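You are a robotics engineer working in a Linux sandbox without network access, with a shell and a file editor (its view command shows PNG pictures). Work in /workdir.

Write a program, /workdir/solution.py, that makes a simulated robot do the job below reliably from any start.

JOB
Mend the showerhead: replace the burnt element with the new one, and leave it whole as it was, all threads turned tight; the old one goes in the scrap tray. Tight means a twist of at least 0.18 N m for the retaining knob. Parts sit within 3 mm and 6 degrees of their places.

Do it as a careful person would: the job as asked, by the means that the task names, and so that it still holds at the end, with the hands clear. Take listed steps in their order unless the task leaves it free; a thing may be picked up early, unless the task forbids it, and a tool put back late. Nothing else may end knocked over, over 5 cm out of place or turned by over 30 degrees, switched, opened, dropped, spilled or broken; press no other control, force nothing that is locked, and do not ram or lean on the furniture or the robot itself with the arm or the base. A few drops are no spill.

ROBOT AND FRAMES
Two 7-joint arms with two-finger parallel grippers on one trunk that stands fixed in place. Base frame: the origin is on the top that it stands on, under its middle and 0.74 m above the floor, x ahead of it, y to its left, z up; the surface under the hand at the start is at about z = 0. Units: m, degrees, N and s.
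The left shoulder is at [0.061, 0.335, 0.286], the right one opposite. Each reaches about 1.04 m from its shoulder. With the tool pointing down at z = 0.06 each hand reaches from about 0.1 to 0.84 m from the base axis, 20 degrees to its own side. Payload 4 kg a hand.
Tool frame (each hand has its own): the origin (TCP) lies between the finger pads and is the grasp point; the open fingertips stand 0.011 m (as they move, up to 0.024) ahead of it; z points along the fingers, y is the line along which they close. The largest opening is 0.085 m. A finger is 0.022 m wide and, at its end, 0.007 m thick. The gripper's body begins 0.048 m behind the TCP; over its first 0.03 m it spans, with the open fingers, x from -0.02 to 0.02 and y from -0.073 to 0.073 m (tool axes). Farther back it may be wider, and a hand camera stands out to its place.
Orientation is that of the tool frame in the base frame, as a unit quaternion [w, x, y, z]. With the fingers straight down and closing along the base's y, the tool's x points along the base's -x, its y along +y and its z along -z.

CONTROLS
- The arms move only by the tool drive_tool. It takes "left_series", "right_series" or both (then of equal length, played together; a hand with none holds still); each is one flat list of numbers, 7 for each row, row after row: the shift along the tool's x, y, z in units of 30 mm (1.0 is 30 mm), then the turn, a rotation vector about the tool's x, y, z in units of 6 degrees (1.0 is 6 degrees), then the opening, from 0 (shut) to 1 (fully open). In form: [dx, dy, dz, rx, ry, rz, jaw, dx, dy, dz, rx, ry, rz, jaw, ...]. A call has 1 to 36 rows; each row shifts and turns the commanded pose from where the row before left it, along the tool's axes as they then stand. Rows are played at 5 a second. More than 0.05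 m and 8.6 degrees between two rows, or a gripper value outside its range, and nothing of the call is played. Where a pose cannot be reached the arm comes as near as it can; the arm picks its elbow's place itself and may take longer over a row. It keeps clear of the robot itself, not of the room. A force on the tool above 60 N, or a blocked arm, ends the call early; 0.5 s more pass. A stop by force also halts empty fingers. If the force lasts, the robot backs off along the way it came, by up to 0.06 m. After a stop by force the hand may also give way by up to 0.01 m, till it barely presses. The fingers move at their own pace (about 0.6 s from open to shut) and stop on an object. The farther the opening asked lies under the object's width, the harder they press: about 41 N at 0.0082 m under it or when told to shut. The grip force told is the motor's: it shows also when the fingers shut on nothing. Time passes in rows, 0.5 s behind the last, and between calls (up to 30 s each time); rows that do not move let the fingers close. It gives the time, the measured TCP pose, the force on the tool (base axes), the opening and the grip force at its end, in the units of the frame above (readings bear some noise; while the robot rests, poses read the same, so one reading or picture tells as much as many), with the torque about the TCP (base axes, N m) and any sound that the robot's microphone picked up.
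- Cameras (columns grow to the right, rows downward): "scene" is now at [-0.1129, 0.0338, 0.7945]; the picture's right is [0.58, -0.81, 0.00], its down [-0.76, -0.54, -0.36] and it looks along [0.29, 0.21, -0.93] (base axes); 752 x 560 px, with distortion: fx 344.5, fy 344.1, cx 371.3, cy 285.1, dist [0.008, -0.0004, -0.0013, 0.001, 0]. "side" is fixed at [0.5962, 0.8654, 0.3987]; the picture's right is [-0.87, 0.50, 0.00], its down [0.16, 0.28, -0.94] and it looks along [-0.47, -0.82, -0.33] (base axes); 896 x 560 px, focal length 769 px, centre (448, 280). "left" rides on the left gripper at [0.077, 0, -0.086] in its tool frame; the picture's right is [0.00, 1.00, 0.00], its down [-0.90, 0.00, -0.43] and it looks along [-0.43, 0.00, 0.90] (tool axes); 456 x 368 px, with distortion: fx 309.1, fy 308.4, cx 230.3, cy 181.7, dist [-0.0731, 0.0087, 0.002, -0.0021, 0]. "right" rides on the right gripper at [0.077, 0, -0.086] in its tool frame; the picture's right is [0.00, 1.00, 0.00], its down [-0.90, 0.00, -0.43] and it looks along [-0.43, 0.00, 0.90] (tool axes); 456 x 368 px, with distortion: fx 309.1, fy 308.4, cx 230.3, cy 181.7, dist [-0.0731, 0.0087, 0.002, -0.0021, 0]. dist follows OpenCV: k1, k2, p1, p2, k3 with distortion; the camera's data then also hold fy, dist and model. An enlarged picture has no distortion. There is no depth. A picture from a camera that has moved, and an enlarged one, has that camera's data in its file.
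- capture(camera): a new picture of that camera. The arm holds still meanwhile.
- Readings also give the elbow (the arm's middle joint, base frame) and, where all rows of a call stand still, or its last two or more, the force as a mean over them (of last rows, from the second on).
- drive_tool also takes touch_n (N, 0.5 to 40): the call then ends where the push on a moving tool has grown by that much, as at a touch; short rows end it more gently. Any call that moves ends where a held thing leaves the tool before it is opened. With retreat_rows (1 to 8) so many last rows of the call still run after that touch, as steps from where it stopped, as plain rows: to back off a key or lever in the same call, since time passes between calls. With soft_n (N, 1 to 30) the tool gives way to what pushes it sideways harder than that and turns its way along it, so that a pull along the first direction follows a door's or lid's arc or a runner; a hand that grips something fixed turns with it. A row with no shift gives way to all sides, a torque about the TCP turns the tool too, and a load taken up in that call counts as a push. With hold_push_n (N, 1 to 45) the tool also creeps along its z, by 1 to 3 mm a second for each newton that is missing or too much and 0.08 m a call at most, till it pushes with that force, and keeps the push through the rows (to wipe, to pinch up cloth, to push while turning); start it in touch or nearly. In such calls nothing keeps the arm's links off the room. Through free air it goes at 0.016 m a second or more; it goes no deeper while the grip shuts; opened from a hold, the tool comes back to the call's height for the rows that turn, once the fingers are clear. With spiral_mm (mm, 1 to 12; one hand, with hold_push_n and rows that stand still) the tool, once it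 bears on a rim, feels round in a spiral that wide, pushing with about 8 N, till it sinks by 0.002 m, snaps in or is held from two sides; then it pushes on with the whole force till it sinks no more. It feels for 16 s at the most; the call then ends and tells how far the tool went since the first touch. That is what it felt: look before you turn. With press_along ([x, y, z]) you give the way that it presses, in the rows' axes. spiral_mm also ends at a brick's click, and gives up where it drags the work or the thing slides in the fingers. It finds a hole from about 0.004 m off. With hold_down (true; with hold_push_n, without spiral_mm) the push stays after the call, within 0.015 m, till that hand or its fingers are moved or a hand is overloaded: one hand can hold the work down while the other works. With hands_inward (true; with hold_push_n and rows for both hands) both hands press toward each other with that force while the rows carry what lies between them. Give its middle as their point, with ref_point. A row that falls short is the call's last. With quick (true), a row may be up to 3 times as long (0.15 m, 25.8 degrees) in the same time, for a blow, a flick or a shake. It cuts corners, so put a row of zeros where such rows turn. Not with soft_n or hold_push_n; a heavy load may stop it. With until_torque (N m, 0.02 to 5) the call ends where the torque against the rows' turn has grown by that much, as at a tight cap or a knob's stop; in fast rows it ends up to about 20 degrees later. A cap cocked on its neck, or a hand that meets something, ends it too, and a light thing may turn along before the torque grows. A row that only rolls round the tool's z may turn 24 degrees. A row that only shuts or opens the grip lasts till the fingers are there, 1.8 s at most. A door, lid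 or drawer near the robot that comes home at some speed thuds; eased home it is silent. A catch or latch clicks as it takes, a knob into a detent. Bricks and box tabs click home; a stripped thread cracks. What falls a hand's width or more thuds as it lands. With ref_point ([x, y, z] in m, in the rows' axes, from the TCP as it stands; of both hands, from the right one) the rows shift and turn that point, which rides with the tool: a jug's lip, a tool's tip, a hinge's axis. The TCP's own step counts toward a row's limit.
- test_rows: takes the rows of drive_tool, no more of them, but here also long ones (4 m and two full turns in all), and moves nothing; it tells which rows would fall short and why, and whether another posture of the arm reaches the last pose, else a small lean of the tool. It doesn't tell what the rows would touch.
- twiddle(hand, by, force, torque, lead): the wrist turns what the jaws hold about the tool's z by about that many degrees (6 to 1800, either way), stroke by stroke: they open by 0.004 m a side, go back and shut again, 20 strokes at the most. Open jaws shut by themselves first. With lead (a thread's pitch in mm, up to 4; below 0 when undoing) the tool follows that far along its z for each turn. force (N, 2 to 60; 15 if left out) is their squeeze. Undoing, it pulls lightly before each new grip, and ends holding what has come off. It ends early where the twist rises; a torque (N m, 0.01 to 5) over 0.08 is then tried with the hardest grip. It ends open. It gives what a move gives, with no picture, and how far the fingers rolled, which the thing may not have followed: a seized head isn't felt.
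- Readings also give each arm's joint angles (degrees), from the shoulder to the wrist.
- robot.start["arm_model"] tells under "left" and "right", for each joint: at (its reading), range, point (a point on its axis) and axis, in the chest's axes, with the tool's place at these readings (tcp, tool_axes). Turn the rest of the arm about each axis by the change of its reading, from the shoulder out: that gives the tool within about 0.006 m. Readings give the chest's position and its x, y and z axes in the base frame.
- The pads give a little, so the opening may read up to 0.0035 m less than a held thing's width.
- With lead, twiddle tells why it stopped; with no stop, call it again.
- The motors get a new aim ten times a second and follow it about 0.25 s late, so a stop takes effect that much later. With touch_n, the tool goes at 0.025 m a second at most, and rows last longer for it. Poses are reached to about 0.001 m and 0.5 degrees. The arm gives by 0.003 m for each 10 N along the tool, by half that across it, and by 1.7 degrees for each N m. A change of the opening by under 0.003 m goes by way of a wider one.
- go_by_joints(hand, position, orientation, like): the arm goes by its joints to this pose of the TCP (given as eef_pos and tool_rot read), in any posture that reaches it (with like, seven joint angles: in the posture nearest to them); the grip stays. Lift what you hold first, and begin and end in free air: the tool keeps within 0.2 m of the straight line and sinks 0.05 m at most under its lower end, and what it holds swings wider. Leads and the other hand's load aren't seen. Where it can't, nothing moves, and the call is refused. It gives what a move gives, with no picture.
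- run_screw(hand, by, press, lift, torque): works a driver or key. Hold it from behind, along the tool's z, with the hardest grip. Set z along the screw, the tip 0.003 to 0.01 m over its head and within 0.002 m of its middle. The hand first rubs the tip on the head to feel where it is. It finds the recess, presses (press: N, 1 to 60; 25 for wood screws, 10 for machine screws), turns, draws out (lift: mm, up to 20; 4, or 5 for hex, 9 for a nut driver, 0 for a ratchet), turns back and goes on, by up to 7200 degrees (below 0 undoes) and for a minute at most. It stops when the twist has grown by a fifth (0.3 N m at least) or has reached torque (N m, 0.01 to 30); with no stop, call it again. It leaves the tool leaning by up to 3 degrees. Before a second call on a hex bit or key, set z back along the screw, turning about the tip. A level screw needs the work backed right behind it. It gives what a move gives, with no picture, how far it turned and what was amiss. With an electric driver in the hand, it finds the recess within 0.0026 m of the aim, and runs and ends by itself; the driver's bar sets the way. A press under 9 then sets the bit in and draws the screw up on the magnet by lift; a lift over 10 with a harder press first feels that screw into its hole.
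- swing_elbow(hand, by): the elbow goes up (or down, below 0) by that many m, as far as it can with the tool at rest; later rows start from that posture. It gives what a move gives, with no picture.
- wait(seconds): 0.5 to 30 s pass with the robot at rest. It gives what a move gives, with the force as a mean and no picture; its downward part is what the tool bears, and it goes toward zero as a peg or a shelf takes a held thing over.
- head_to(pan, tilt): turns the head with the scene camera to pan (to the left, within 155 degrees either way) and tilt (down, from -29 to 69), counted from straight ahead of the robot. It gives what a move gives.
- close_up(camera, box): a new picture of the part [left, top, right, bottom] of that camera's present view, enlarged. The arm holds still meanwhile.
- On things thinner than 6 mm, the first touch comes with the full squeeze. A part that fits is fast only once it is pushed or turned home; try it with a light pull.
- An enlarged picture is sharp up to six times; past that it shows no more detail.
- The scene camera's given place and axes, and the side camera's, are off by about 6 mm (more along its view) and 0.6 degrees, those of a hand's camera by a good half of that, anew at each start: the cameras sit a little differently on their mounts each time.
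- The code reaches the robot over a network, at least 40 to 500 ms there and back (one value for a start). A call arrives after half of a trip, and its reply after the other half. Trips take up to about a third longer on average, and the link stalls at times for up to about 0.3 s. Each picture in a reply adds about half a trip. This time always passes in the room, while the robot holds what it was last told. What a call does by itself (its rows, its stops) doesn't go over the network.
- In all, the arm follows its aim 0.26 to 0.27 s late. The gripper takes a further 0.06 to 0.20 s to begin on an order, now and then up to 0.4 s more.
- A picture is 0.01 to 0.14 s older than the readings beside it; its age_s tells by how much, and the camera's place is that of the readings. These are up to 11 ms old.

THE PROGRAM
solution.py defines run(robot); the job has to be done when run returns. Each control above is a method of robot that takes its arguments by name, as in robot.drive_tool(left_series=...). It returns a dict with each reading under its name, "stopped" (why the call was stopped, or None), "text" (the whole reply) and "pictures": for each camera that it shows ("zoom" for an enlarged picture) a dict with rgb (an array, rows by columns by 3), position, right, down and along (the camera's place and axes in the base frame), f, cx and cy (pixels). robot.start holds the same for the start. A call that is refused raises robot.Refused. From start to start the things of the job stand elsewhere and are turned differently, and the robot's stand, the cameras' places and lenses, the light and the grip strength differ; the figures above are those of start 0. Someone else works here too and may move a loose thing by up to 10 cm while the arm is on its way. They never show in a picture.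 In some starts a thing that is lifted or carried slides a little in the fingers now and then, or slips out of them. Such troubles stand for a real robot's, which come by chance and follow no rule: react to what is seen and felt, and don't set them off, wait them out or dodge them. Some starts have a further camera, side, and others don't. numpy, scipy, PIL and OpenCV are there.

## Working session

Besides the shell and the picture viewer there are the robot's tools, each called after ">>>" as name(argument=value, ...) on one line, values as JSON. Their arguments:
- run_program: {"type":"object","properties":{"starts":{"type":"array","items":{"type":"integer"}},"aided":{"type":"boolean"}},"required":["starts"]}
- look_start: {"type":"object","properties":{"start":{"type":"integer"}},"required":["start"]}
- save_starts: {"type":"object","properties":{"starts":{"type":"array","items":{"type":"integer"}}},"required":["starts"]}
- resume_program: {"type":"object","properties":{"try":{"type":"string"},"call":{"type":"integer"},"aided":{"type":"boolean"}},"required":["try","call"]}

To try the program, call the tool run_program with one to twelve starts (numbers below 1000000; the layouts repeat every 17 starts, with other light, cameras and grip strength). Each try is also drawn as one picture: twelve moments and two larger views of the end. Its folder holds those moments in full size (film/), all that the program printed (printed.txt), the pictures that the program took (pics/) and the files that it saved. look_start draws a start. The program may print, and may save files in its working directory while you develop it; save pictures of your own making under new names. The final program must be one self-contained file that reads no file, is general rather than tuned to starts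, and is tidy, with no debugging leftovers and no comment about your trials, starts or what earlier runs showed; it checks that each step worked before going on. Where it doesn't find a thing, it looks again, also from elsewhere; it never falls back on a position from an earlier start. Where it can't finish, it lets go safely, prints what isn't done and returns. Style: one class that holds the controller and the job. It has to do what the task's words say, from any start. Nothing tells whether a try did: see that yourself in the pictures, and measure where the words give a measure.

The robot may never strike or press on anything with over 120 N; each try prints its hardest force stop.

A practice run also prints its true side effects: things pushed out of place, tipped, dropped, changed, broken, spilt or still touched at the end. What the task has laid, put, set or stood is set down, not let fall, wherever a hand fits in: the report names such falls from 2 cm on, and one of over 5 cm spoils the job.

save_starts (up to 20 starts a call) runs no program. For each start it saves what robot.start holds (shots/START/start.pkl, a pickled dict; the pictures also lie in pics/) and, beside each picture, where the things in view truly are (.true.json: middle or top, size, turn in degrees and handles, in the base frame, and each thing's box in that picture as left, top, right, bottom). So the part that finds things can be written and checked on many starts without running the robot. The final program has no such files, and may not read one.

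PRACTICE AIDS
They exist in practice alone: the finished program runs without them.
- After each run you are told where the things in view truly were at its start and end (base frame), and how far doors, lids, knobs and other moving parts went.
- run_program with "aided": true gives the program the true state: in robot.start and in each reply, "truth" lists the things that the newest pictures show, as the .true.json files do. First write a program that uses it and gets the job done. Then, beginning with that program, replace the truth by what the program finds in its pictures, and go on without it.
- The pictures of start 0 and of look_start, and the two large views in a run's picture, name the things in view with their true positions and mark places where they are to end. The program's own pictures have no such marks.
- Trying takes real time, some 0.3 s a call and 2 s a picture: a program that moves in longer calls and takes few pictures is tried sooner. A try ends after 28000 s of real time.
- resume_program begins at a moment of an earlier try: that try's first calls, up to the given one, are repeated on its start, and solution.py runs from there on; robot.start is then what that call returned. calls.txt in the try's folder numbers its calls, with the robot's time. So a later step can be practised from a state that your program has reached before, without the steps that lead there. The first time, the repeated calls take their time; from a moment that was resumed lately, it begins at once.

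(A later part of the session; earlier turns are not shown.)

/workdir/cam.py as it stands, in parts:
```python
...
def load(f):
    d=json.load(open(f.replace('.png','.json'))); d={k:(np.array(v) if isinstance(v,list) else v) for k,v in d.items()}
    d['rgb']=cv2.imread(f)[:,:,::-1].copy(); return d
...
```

```bash
cd /workdir; ls; echo ------; cat lib.py; echo ------; cat cam.py; echo -----; cat sheet.py; cat e11.py
```

```text
cam.py
e1.py
e10.py
e11.py
e2.py
e3.py
e4.py
e5.py
e6.py
e7.py
e8.py
e9.py
lib.py
mk.sh
pics
runs
sheet.py
shots
solution.py
start0
v
------
import numpy as np, cv2, json
from scipy.spatial.transform import Rotation as Rot
np.set_printoptions(precision=4,suppress=True,linewidth=160)
def Rz(d): return Rot.from_euler('z',d,degrees=True).as_matrix()
def Ry(d): return Rot.from_euler('y',d,degrees=True).as_matrix()
def down(yaw,tilt=0): return Rz(yaw)@np.diag([-1.,1,-1])@Ry(tilt)
def q2R(q): return Rot.from_quat([q[1],q[2],q[3],q[0]]).as_matrix()
def R2q(R):
    q=Rot.from_matrix(R).as_quat(); return [float(q[3]),float(q[0]),float(q[1]),float(q[2])]
class B:
    def __init__(s,robot):
        s.r=robot; s.st=dict(robot.start); s.truth={}
        s.upd(robot.start)
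        s.jaw={h:min(1,s.st[h+'_width']/0.085) for h in('left','right')}
    def upd(s,r):
        s.st.update(r); s.last=r
        for t in (r.get('truth') or []): s.truth[t['name']]=t
        return r
    def pose(s,h): return np.array(s.st[h+'_eef_pos']),q2R(s.st[h+'_tool_rot'])
    def rows(s,h,p,R=None,jaw=None,step=0.045,ang=8,frm=None,n=None):
        p0,R0=frm or s.pose(h); R=R0 if R is None else R; p=np.array(p,float)
        jaw=s.jaw[h] if jaw is None else jaw
        rv=Rot.from_matrix(R0.T@R).as_rotvec()
        n=n or max(1,int(np.ceil(max(np.linalg.norm(p-p0)/step,np.degrees(np.linalg.norm(rv))/ang))))
        out=[];Rc=R0
        for i in range(n):
            out.append(list(Rc.T@(p-p0)/n/0.03)+list(np.degrees(rv)/n/6)+[jaw]); Rc=Rc@Rot.from_rotvec(rv/n).as_matrix()
        return out
    def show(s,h,tag='',full=False):
        r=s.last;p,R=s.pose(h)
        print(f"[{tag}] t={r.get('time')} {h} p={p} yaw={np.degrees(np.arctan2(-R[0,1],R[1,1])):.1f} F={r.get(h+'_mean force') or r.get(h+'_force')} T={r.get(h+'_ft_torque')} w={r.get(h+'_width')} g={r.get(h+'_gripper_force')} stop={str(r.get('stopped'))[:17]} q={[round(x) for x in r.get(h+'_joint angles',[])]}")
        ex=[l for l in r['text'].split('\n') if not l.startswith(('left_','right_','time','chest','head','right joints','left joints'))]
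        ex=[l for l in ex if 'joints allow' not in l]
        ex=[l[-260:] for l in ex if not l.startswith('stopped in row') or 'as much as was asked;' not in l]
        if ex: print('     ',ex)
        if full: print({k:v for k,v in r.items() if k not in('pictures','text','truth')})
    def move(s,h,p,R=None,jaw=None,step=0.045,ang=8,tag='move',still=0,**kw):
        rows=s.rows(h,p,R,jaw,step,ang)
        if jaw is not None: s.jaw[h]=jaw
        rows+= [[0]*6+[s.jaw[h]]]*still
        for i in range(0,len(rows),36):
            r=s.upd(s.r.drive_tool(**{h+'_series':[float(x) for row in rows[i:i+36] for x in row]},**kw))
            if r['stopped']: break
        s.show(h,tag); return r
    def rel(s,h,d,**kw): return s.move(h,s.pose(h)[0]+d,**kw)
    def grip(s,h,jaw,n=1):
        s.jaw[h]=jaw
        r=s.upd(s.r.drive_tool(**{h+'_series':([0.]*6+[float(jaw)])*n})); s.show(h,'grip'); return r
    def cap(s,c):
        r=s.upd(s.r.capture(camera=c)); return r['pictures'][c]
    def zoom(s,c,box):
        r=s.upd(s.r.close_up(camera=c,box=box)); return r['pictures']['zoom']
    def tr(s,*w):
        for n,t in s.truth.items():
            if any(x in n for x in w): print('   T',{k:v for k,v in t.items() if k!='box'})
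    def parts(s):
        for t in s.last.get('truth') or []:
            if not any(x in t['name'] for x in('plug','lead','shirt','leaflet','tray','scrap','cup')): print('   T',t['name'],t.get('centre'),t.get('size'),t.get('yaw'),t.get('tilt'),t.get('foot_top_z'))
    def raw(s,h,rows,tag='raw',**kw):
        s.jaw[h]=rows[-1][6]
        r=s.upd(s.r.drive_tool(**{h+'_series':[float(x) for row in rows for x in row]},**kw)); s.show(h,tag); return r
    def angles(s,h):
        p,R=s.pose(h); yaw=np.degrees(np.arctan2(-R[0,1],R[1,1])); M=down(yaw).T@R
        return yaw,np.degrees(np.arctan2(M[0,2],M[2,2]))
    def az(s,h,p): return np.degrees(np.arctan2(p[1]-(0.33 if h=='left' else -0.33),p[0]-0.06))
    def path(s,h,p,yaw,tilt=0,jaw=None,step=0.045,ang=8):
        wrap=lambda a:(a+180)%360-180
        p0,R0=s.pose(h); y0,t0=s.angles(h); p=np.array(p,float)
        jaw=s.jaw[h] if jaw is None else jaw
        j7=s.st[h+'_joint angles'][6]*(1 if h=='right' else -1)
        r0=j7+wrap(y0-s.az(h,p0)-180-j7); r1=wrap(yaw-s.az(h,p)-180)
        dy=r1-r0+wrap(s.az(h,p)-s.az(h,p0))
        n=max(1,int(np.ceil(max(np.linalg.norm(p-p0)/step,np.hypot(dy,tilt-t0)/ang))))
        rows=[];pc,Rc=p0,R0
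        for i in range(1,n+1):
            pn=p0+(p-p0)*i/n; Rn=down(y0+dy*i/n,t0+(tilt-t0)*i/n)
            rows.append(list(Rc.T@(pn-pc)/0.03)+list(np.degrees(Rot.from_matrix(Rc.T@Rn).as_rotvec())/6)+[jaw]); pc,Rc=pn,Rn
        return rows
    def go(s,h,p,yaw,tilt=0,jaw=None,step=0.045,ang=8,tag='go',**kw):
        rows=s.path(h,p,yaw,tilt,jaw,step,ang)
        for i in range(0,len(rows),36): r=s.raw(h,rows[i:i+36],tag,**kw)
        return r

    cmd={}
    def gc(s,h,p,yaw,jaw=None,step=0.045,tag='gc',still=0,**kw):
        real=(s.st[h+'_eef_pos'],s.st[h+'_tool_rot'])
        if h in s.cmd: s.st[h+'_eef_pos'],s.st[h+'_tool_rot']=s.cmd[h]
        p0=np.array(s.st[h+'_eef_pos']); p=np.array(p,float)
        rows=s.path(h,p,yaw,0,jaw,step,8); rows+=[[0]*6+[rows[-1][6]]]*still
        for i in range(0,len(rows),36):
            r=s.raw(h,rows[i:i+36],tag,**kw)
        if 'out of reach' in r['text']: raise SystemExit('reach')
        if r['stopped']:
            d=(p-p0)/np.linalg.norm(p-p0); p=p0+d*((s.pose(h)[0]-p0)@d)
        s.cmd[h]=(p,R2q(down(yaw))); return r
------
import json,numpy as np,cv2
def load(f):
    d=json.load(open(f.replace('.png','.json'))); d={k:(np.array(v) if isinstance(v,list) else v) for k,v in d.items()}
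    d['rgb']=cv2.imread(f)[:,:,::-1].copy(); return d
def proj(c,P):
    P=np.atleast_2d(P)-c['position']; x=P@c['right']/(P@c['along']); y=P@c['down']/(P@c['along'])
    if 'dist' in c:
        k1,k2,p1,p2,k3=c['dist']; r=x*x+y*y; g=1+k1*r+k2*r*r+k3*r**3
        x,y=x*g+2*p1*x*y+p2*(r+2*x*x),y*g+p1*(r+2*y*y)+2*p2*x*y
    return np.c_[c['f']*x+c['cx'],c.get('fy',c['f'])*y+c['cy']]
def ray(c,uv):
    uv=np.atleast_2d(np.array(uv,float))
    K=np.array([[c['f'],0,c['cx']],[0,c.get('fy',c['f']),c['cy']],[0,0,1]])
    n=cv2.undistortPoints(uv[:,None],K,np.array(c.get('dist',np.zeros(5)),float))[:,0]
    return n[:,:1]*c['right']+n[:,1:]*c['down']+c['along']
def hit(c,uv,z):
    d=ray(c,uv); return c['position']+d*((z-c['position'][2])/d[:,2])[:,None]
-----
import sys,cv2,numpy as np
def sheet(files,out,cols,w=None,labels=None):
    ims=[cv2.imread(f) if isinstance(f,str) else f for f in files]
    w=w or ims[0].shape[1]
    ims=[cv2.resize(i,(w,int(i.shape[0]*w/i.shape[1])),interpolation=cv2.INTER_AREA if w<i.shape[1] else cv2.INTER_CUBIC) for i in ims]
    h=max(i.shape[0] for i in ims)
    rows=(len(ims)+cols-1)//cols
    S=np.zeros((rows*h,cols*w,3),np.uint8)
    for k,i in enumerate(ims):
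        r,c=divmod(k,cols)
        S[r*h:r*h+i.shape[0],c*w:c*w+w]=i
        l=labels[k] if labels else (files[k] if isinstance(files[k],str) else str(k))
        cv2.putText(S,str(l)[-40:],(c*w+4,r*h+16),0,0.5,(0,0,0),3);cv2.putText(S,str(l)[-40:],(c*w+4,r*h+16),0,0.5,(0,255,255),1)
    cv2.imwrite(out,S)
if __name__=='__main__':
    sheet(sys.argv[4:],sys.argv[1],int(sys.argv[2]),int(sys.argv[3]))
def run(robot):
    b=B(robot); log={}
    def both(L,R):
        l=b.path('left',*L); r=b.path('right',*R); n=max(len(l),len(r))
        l+=[[0]*6+[1]]*(n-len(l)); r+=[[0]*6+[1]]*(n-len(r))
        b.upd(robot.drive_tool(left_series=[float(x) for q in l for x in q],right_series=[float(x) for q in r for x in q])); b.show('left'); b.show('right')
    both(([0.36,0.30,0.38],0,8),([0.36,-0.22,0.38],0,8))
    b.cap('left'); b.cap('right')
    both(([0.25,0.17,0.38],0,22),([0.25,-0.13,0.38],0,22))
    b.cap('left'); b.cap('right')
    c=np.array(b.truth['retaining knob']['centre'])
    h='right' if c[1]>0 else 'left'; s=1 if h=='right' else -1
    P={h:([c[0],c[1],0.21],0,0),('left' if h=='right' else 'right'):([0.36,0.42*s,0.33],0,0)}
    both(P['left'],P['right'])
    b.cap(h); b.zoom(h,[110,70,350,270])
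    b.go(h,[c[0],c[1],0.21],-110*s)
    b.cap(h); b.zoom(h,[110,70,350,270])
```

```bash
cd /workdir; ls runs runs/014_start1 runs/014_start1/pics; python sheet.py v/a.png 4 456 runs/014_start1/pics/00[1-9]*.png runs/014_start6/pics/00[1-9]*.png runs/014_start8/pics/00[1-9]*.png runs/014_start10/pics/00[1-9]*.png
```

```text
runs:
002_start3
003_start3
004_start3
005_start3
006_start3
007_start3
008_start3
009_start3
010_start3
011_start3
012_start3
013_start3
014_start0
014_start1
014_start10
014_start11
014_start12
014_start2
014_start4
014_start5
014_start6
014_start7
014_start8
014_start9

runs/014_start1:
calls.txt
film
film.png
pics
printed.txt
solution.py

runs/014_start1/pics:
000_left.json
000_left.png
000_right.json
000_right.png
000_scene.json
000_scene.png
000_side.json
000_side.png
002_left.json
002_left.png
003_right.json
003_right.png
006_left.json
006_left.png
007_right.json
007_right.png
```

View /workdir/v/a.png

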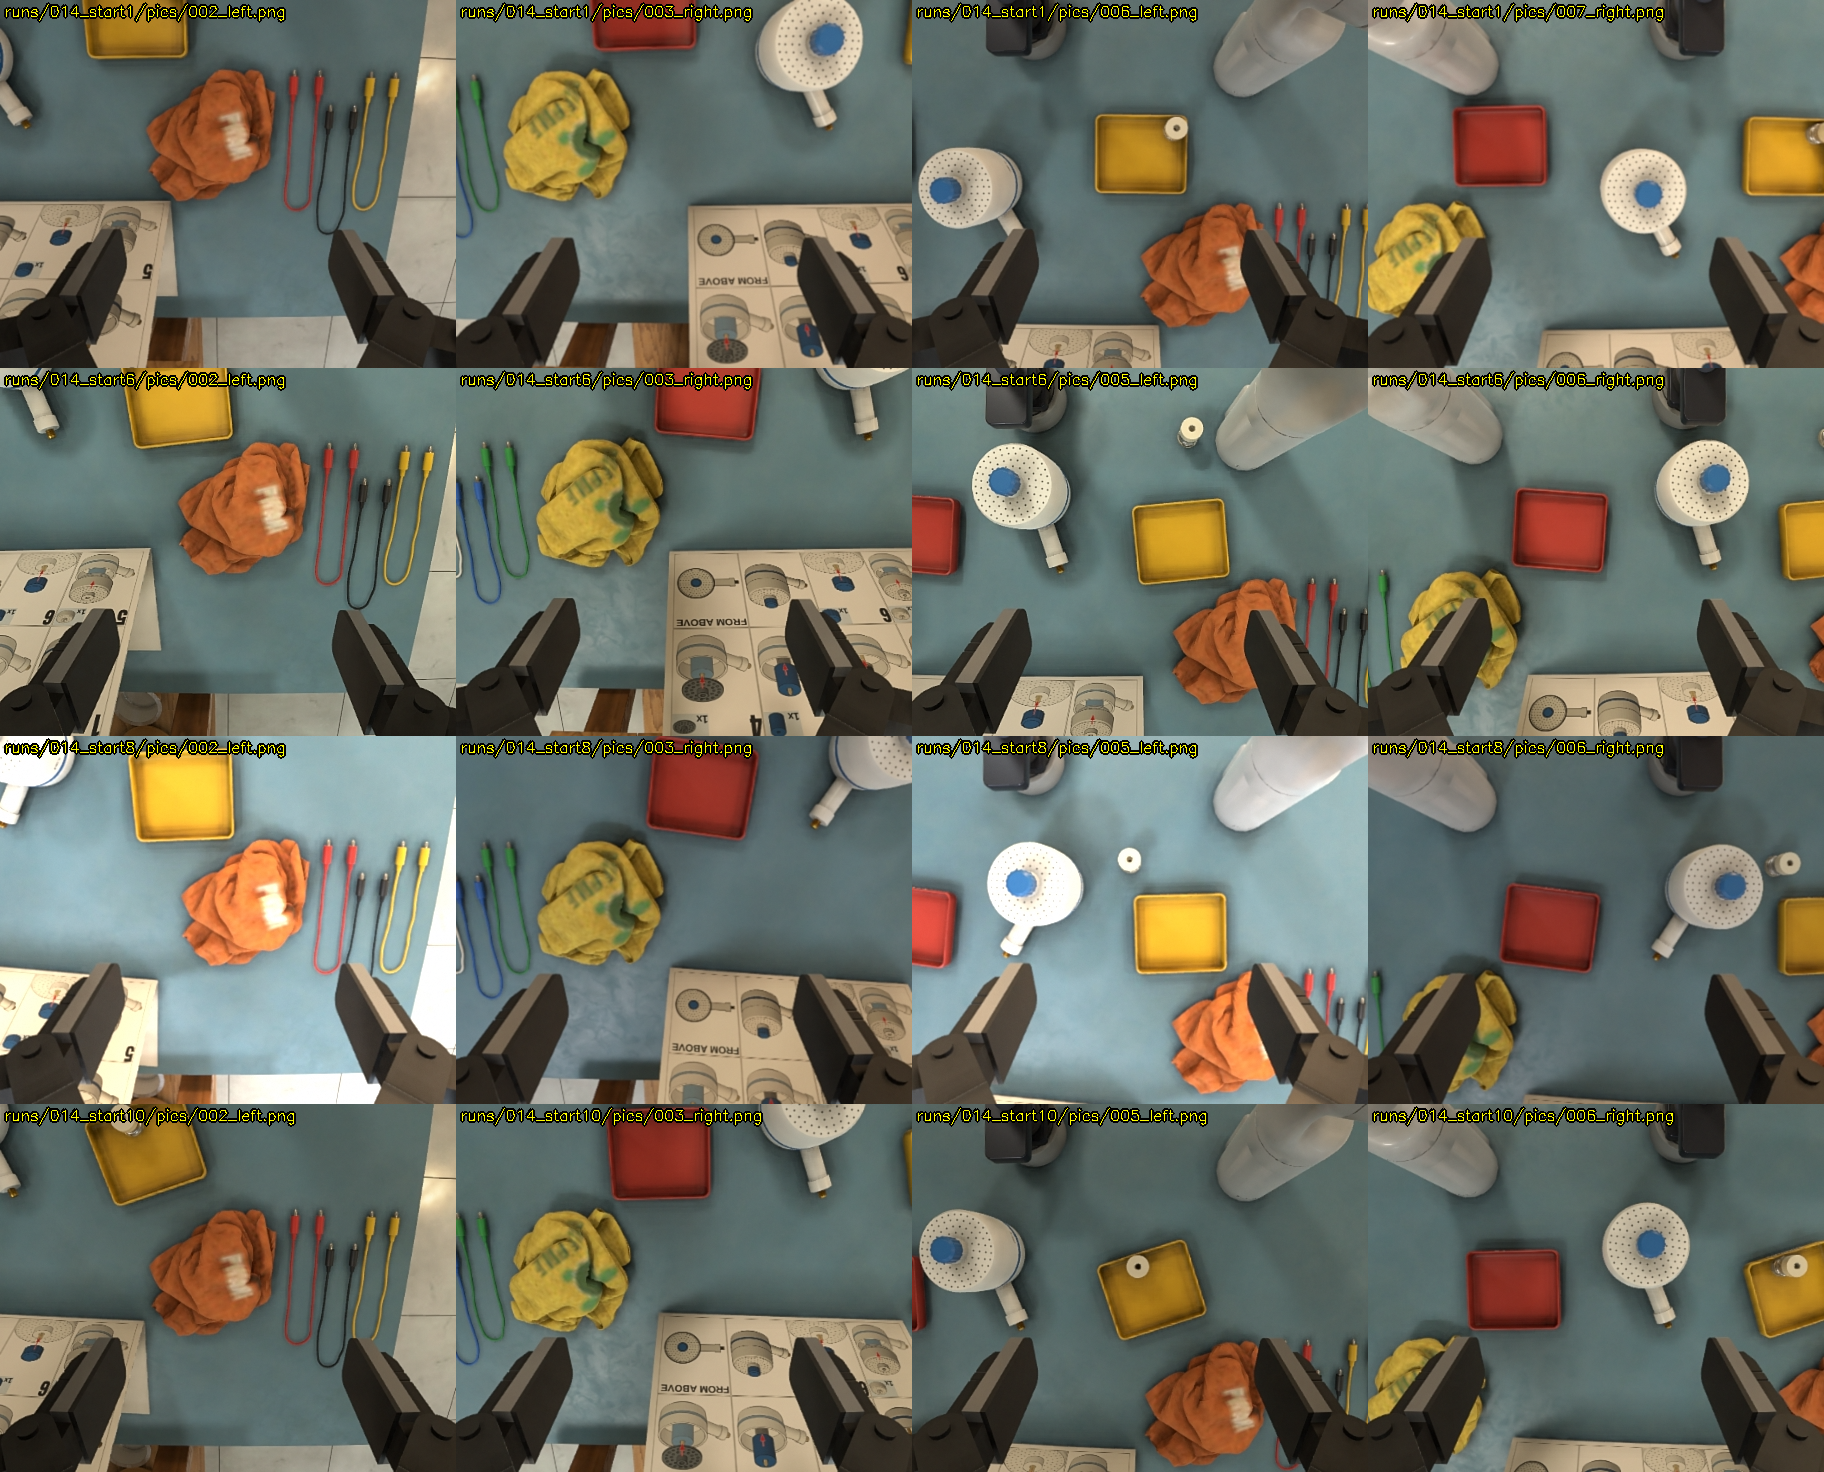

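```bash
cd /workdir; python - <<'E'
import pickle,numpy as np
np.set_printoptions(precision=4,suppress=True,linewidth=170)
for s in range(17):
    d=pickle.load(open(f'shots/{s}/start.pkl','rb'))
    if s==0:
        print(d.keys()); print(d['arm_model'])
    print(s,d['chest position'],d['left_eef_pos'],d['left_tool_rot'],[round(x) for x in d['left_joint angles']],d['right_eef_pos'],d['right_tool_rot'],[round(x) for x in d['right_joint angles']],list(d['pictures']))
E
head -c 1500 runs/009_start3/calls.txt; echo; tail -n 30 runs/009_start3/printed.txt | cut -c1-220
```

```text
dict_keys(['stopped', 'text', 'time', 'left_eef_pos', 'left_tool_rot', 'left_force', 'left_ft_torque', 'left_width', 'left_gripper_force', 'left_joint angles', 'left_elbow', 'right_eef_pos', 'right_tool_rot', 'right_force', 'right_ft_torque', 'right_width', 'right_gripper_force', 'right_joint angles', 'right_elbow', 'chest position', 'chest axes', 'head pan, tilt', 'pictures', 'arm_model'])
{'left': {'at': [9.65, 12.09, 41.22, 100.1, -8.41, 70.94, -146.31], 'range': [[-175.0, 175.0], [-126.0, 126.0], [-175.0, 175.0], [2.0, 145.0], [-175.0, 175.0], [-117.0, 117.0], [-175.0, 175.0]], 'point': [[0.06, 0.33, -0.1283], [0.0609, 0.3353, 0.0], [0.1054, 0.3342, 0.2057], [0.1521, 0.3214, 0.4106], [0.3193, 0.4253, 0.3416], [0.4027, 0.4807, 0.307], [0.4028, 0.4805, 0.1396]], 'axis': [[0.0, 0.0, -1.0], [0.1677, 0.9858, 0.0], [0.2065, -0.0351, 0.9778], [-0.5091, 0.8495, 0.1381], [0.7864, 0.5244, -0.3265], [-0.5548, 0.832, -0.0001], [0.0, -0.0001, -1.0]], 'slides': [False, False, False, False, False, False, False], 'tcp': [0.4028, 0.4805, -0.0025], 'tool_axes': [[-1.0, -0.0001, 0.0], [-0.0001, 1.0, -0.0001], [0.0, -0.0001, -1.0]]}, 'right': {'at': [51.31, 22.54, 4.8, 71.62, -1.85, 85.9, 133.24], 'range': [[-175.0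, 175.0], [-126.0, 126.0], [-175.0, 175.0], [2.0, 145.0], [-175.0, 175.0], [-117.0, 117.0], [-175.0, 175.0]], 'point': [[0.06, -0.33, -0.1283], [0.0642, -0.3334, 0.0], [0.1196, -0.2744, 0.1943], [0.1653, -0.2071, 0.3885], [0.3031, -0.0513, 0.3734], [0.3754, 0.0258, 0.3658], [0.3753, 0.0259, 0.1984]], 'axis': [[0.0, 0.0, 1.0], [-0.7806, 0.6251, 0.0], [-0.2396, -0.2992, -0.9236], [-0.7296, 0.6831, -0.032], [-0.6834, -0.7265, 0.0713], [-0.7284, 0.6852, 0.0001], [0.0, -0.0002, 1.0]], 'slides': [False, False, False, False, False, False, False], 'tcp': [0.3753, 0.026, 0.0563], 'tool_axes': [[-1.0, 0.0001, 0.0], [0.0001, 1.0, 0.0002], [0.0, 0.0002, -1.0]]}}
0 [0.0001, 0.0, 0.2858] [0.4029, 0.4805, 0.2833] [0.0, 0.0, 1.0, 0.0] [10, 12, 41, 100, -8, 71, -146] [0.3752, 0.0261, 0.3421] [0.0, 0.0, 1.0, 0.0] [51, 22, 5, 72, -2, 86, 133] ['scene', 'right', 'left', 'side']
1 [-0.0003, 0.0001, 0.2857] [0.4585, 0.0347, 0.3629] [0.0, 0.0, 1.0, 0.0] [34, 26, -4, 63, 2, 91, 142] [0.4187, -0.3471, 0.2727] [0.001, 0.001, 1.0, 0.0] [118, -44, 79, 104, 43, 87, 134] ['scene', 'right', 'left', 'side']
2 [0.0001, 0.0, 0.2855] [0.539, 0.0698, 0.2892] [0.0, 0.0, 1.0, 0.0] [16, 36, -26, 62, 15, 84, 142] [0.4641, -0.4926, 0.2606] [0.0, 0.0, 1.0, 0.0] [9, 23, 45, 92, -17, 72, -141] ['scene', 'right', 'left', 'side']
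3 [-0.0, -0.0, 0.2859] [0.383, 0.4557, 0.3307] [0.0, 0.0, 1.0, 0.0] [28, 6, 56, 98, -6, 79, -151] [0.3756, 0.0245, 0.2828] [0.0, 0.0, 1.0, 0.0] [48, 24, 0, 81, 0, 76, 132] ['scene', 'right', 'left', 'side']
4 [-0.0, -0.0001, 0.2858] [0.4561, 0.057, 0.2593] [0.0, 0.0, 1.0, 0.0] [22, 27, -20, 82, 10, 73, 137] [0.4673, -0.499, 0.2863] [0.0, 0.0, 1.0, 0.0] [7, 22, 43, 88, -15, 76, -142] ['scene', 'right', 'left', 'side']
5 [-0.0001, -0.0001, 0.2858] [0.4561, 0.5248, 0.3228] [0.0, 0.0, 1.0, 0.0] [0, 20, 38, 82, -12, 82, -142] [0.3688, 0.074, 0.3194] [0.0, 0.0, 1.0, 0.0] [53, 28, 1, 68, 0, 85, 128] ['scene', 'right', 'left', 'side']
6 [0.0, 0.0, 0.2856] [0.3988, 0.2289, 0.3421] [0.0, 0.0, 1.0, 0.0] [-41, 34, -96, 92, 34, 92, 125] [0.3633, -0.0976, 0.353] [0.0, 0.0, 1.0, 0.0] [22, 11, -19, 87, 4, 83, 139] ['scene', 'right', 'left', 'side']
7 [-0.0001, 0.0, 0.2856] [0.457, -0.0507, 0.3629] [0.0, 0.0, 1.0, 0.0] [51, 35, 17, 49, -10, 98, 142] [0.3787, -0.4623, 0.3518] [0.0, 0.0, 1.0, 0.0] [0, 4, 25, 94, -2, 82, -155] ['scene', 'right', 'left', 'side']
8 [-0.0001, 0.0001, 0.2856] [0.4687, 0.2747, 0.3533] [0.0, 0.0, 1.0, 0.001] [-30, 22, -57, 81, 18, 87, 154] [0.415, -0.198, 0.3491] [0.0, 0.0, 1.0, 0.0] [-30, 22, -72, 87, 21, 86, 138] ['scene', 'right', 'left', 'side']
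9 [0.0, 0.0001, 0.2858] [0.4408, 0.4368, 0.3063] [0.0, 0.0, 1.0, 0.0] [29, 18, 60, 94, -16, 78, -146] [0.3762, 0.0008, 0.2671] [0.001, 0.0, 1.0, 0.001] [46, 22, 0, 86, 0, 72, 134] ['scene', 'right', 'left', 'side']
10 [0.0001, -0.0001, 0.2858] [0.4573, 0.0483, 0.3629] [0.0, 0.0, 1.0, 0.0] [25, 25, -18, 65, 8, 91, 139] [0.3859, -0.3823, 0.3291] [0.0, 0.0, 1.0, 0.0] [107, -41, 69, 101, 38, 95, 140] ['scene', 'right', 'left', 'side']
11 [-0.0001, 0.0, 0.2859] [0.372, -0.0558, 0.3474] [0.0, 0.0, 1.0, 0.0] [51, 26, 0, 66, 0, 88, 129] [0.3858, -0.4965, 0.3226] [0.0, 0.0, 1.0, 0.0] [-1, 8, 31, 96, -4, 77, -148] ['scene', 'right', 'left', 'side']
12 [0.0002, -0.0001, 0.2857] [0.543, 0.0246, 0.2795] [0.0, 0.0, 1.0, 0.0] [33, 38, 1, 58, 0, 85, 148] [0.4116, -0.5099, 0.3246] [0.0, 0.0, 1.0, 0.0] [0, 13, 34, 91, -7, 79, -145] ['scene', 'right', 'left', 'side']
13 [0.0001, -0.0001, 0.2856] [0.4049, 0.5591, 0.3509] [0.0, 0.0, 1.0, 0.0] [-13, 14, 28, 83, -7, 84, -139] [0.3707, 0.064, 0.2765] [0.0, 0.0, 1.0, 0.001] [52, 28, 1, 76, 0, 77, 129] ['scene', 'right', 'left', 'side']
14 [0.0, 0.0002, 0.2858] [0.4572, 0.2942, 0.355] [0.001, 0.0, 1.0, 0.0] [-40, 24, -68, 83, 22, 88, 153] [0.4402, -0.1329, 0.2998] [0.001, 0.0, 1.0, 0.001] [2, 21, -36, 86, 12, 77, 141] ['scene', 'right', 'left', 'side']
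15 [0.0002, -0.0001, 0.2856] [0.4245, 0.4615, 0.3467] [0.0, 0.0, 1.0, 0.0] [13, 12, 41, 89, -8, 83, -151] [0.3729, 0.0511, 0.305] [0.0, 0.0, 1.0, 0.001] [52, 26, 3, 74, -1, 81, 131] ['scene', 'right', 'left', 'side']
16 [0.0, -0.0001, 0.2859] [0.4278, 0.5526, 0.3317] [0.0, 0.0, 1.0, 0.0] [-10, 17, 29, 83, -8, 82, -140] [0.3749, 0.0301, 0.3428] [0.0, 0.0, 1.0, 0.0] [50, 23, 2, 71, -1, 86, 132] ['scene', 'right', 'left', 'side']
1 1.6 s drive_tool
2 1.7 s test_rows
3 6.6 s drive_tool
4 6.6 s capture
5 7.9 s drive_tool
6 9.7 s drive_tool
7 10.9 s drive_tool
8 11.1 s capture
9 11.2 s test_rows
10 13.4 s drive_tool
11 14.6 s drive_tool
12 15.6 s drive_tool
13 15.7 s capture
14 16.6 s drive_tool
15 17.4 s drive_tool
16 18.2 s drive_tool
17 19.0 s drive_tool
18 19.8 s drive_tool
19 21.7 s drive_tool
20 22.7 s drive_tool
21 26.3 s drive_tool
22 27.8 s drive_tool
23 31.5 s drive_tool
24 32.8 s drive_tool
25 33.6 s drive_tool
26 35.0 s drive_tool
27 38.6 s drive_tool
28 40.1 s drive_tool
29 43.8 s drive_tool
30 45.0 s drive_tool
31 45.8 s drive_tool
32 47.7 s drive_tool
33 51.3 s drive_tool
34 52.8 s drive_tool
35 56.5 s drive_tool
36 57.8 s drive_tool
37 58.6 s drive_tool
38 59.6 s drive_tool
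39 63.2 s drive_tool
40 64.5 s drive_tool
41 68.3 s drive_tool
42 69.6 s drive_tool
43 70.4 s drive_tool
44 71.5 s drive_tool
45 75.1 s drive_tool
46 76.8 s drive_tool
47 80.5 s drive_tool
48 81.7 s drive_tool
49 82.5 s drive_tool
50 83.5 s drive_tool
51 87.1 s drive_tool
52 88.3 s drive_tool
53 92.6 s drive_tool
54 98.3 s drive_tool
55 104.4 s drive_tool
56 105.7 s drive_tool
57 119.9 s go_by_joints
58 120.8 s drive_tool
59 127.2 s drive_tool
60 133.1 s drive_tool
61 139.4 s drive_tool
62 146.0 s drive_tool
63 152.3 s drive_tool
64 153.9 s drive_tool
65 154.0 s capture
66 154.2 s capture
67 155.9 s drive_tool
68 157.5 s drive_tool
69 158.6 s drive_tool
70 159.8 s drive_tool
71 160.8 s drive_tool
72 160.9 s capture
73 
[go] t=214.2 right p=[0.1747 0.0977 0.1996] yaw=-30.1 F=[0.2, -0.3, -0.7] T=[0.02, 0.03, -0.01] w=0.0479 g=42.3 stop=None q=[66, 25, -12, 96, 6, 59, 70]
   T shower body [0.21, 0.108, 0.064] [0.182, 0.11, 0.128] -163.0 0 [0.0, 0.128]
   T heating chamber [0.174, 0.098, 0.166] [0.048, 0.048, 0.052] -164.0 0 [0.14, 0.193]
   T strainer disc [0.385, -0.029, 0.008] [0.086, 0.086, 0.016] -133.0 0 [0.0, 0.016]
   T spray rose [0.109, -0.039, 0.025] [0.11, 0.11, 0.05] 24.0 0 [0.0, 0.05]
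   T new element [0.217, 0.225, 0.022] [0.032, 0.032, 0.044] 133.0 0 [0.0, 0.044]
   T retaining knob [0.322, 0.008, 0.009] [0.032, 0.032, 0.018] 12.0 0 [0.0, 0.018]
   T burnt element [0.176, 0.098, 0.052] [0.032, 0.032, 0.044] -163.0 0 [0.03, 0.074]
[go] t=216.6 right p=[ 0.3913 -0.1242  0.2014] yaw=-0.1 F=[-0.6, -0.4, -0.6] T=[0.0, 0.01, -0.01] w=0.0479 g=43.1 stop=None q=[23, 18, -11, 106, 4, 56, 144]
[go] t=217.8 right p=[ 0.39   -0.1264  0.067 ] yaw=-0.1 F=[0.0, -0.2, 0.6] T=[0.0, 0.02, -0.01] w=0.0479 g=42.2 stop=None q=[26, 32, -8, 116, 8, 32, 140]
[touch] t=219.2 right p=[ 0.3902 -0.1242  0.0593] yaw=0.2 F=[-0.2, 0.3, -0.3] T=[0.03, -0.01, 0.04] w=0.0479 g=43.1 stop=stopped in row 4 (right hand): the force on the tool changed by as much as was asked; the commanded
      ["stopped in row 4 (right hand): the force on the tool changed by as much as was asked; the commanded pose now lies on the row's line, as far along as the tool got"]
[open] t=220.4 right p=[ 0.3902 -0.1242  0.0593] yaw=0.2 F=[0.05, -0.01, 0.14] T=[-0.02, 0.01, 0.02] w=0.0619 g=0.0 stop=None q=[26, 33, -8, 116, 8, 31, 140]
[go] t=221.6 right p=[ 0.3903 -0.1257  0.1292] yaw=0.2 F=[0.4, 0.8, -0.7] T=[-0.02, 0.02, 0.0] w=0.0619 g=0.0 stop=None q=[23, 25, -11, 112, 7, 43, 142]
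   T shower body [0.21, 0.108, 0.064] [0.182, 0.11, 0.128] -163.0 0 [0.0, 0.128]
   T heating chamber [0.39, -0.124, 0.026] [0.048, 0.048, 0.052] -131.0 0 [0.0, 0.052]
   T strainer disc [0.385, -0.029, 0.008] [0.086, 0.086, 0.016] -133.0 0 [0.0, 0.016]
   T spray rose [0.109, -0.039, 0.025] [0.11, 0.11, 0.05] 24.0 0 [0.0, 0.05]
   T new element [0.217, 0.225, 0.022] [0.032, 0.032, 0.044] 133.0 0 [0.0, 0.044]
   T retaining knob [0.322, 0.008, 0.009] [0.032, 0.032, 0.018] 12.0 0 [0.0, 0.018]
   T burnt element [0.176, 0.098, 0.052] [0.032, 0.032, 0.044] -163.0 0 [0.03, 0.074]
[go] t=222.8 right p=[ 0.3897 -0.1255  0.2006] yaw=-0.2 F=[0.8, 0.3, 0.1] T=[-0.03, 0.01, 0.02] w=0.0619 g=0.1 stop=None q=[22, 18, -13, 106, 5, 56, 143]
[go] t=225.6 right p=[0.174  0.098  0.1912] yaw=-29.5 F=[-0.2, 0.1, -0.1] T=[0.03, 0.0, 0.02] w=0.0689 g=0.0 stop=None q=[65, 26, -13, 97, 6, 58, 70]
   T shower body [0.21, 0.108, 0.064] [0.182, 0.11, 0.128] -163.0 0 [0.0, 0.128]
   T heating chamber [0.39, -0.124, 0.026] [0.048, 0.048, 0.052] -131.0 0 [0.0, 0.052]
   T strainer disc [0.385, -0.029, 0.008] [0.086, 0.086, 0.016] -133.0 0 [0.0, 0.016]
   T spray rose [0.109, -0.039, 0.025] [0.11, 0.11, 0.05] 24.0 0 [0.0, 0.05]
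   T new element [0.217, 0.225, 0.022] [0.032, 0.032, 0.044] 133.0 0 [0.0, 0.044]
   T retaining knob [0.322, 0.008, 0.009] [0.032, 0.032, 0.018] 12.0 0 [0.0, 0.018]
   T burnt element [0.176, 0.098, 0.052] [0.032, 0.032, 0.044] -163.0 0 [0.03, 0.074]
```

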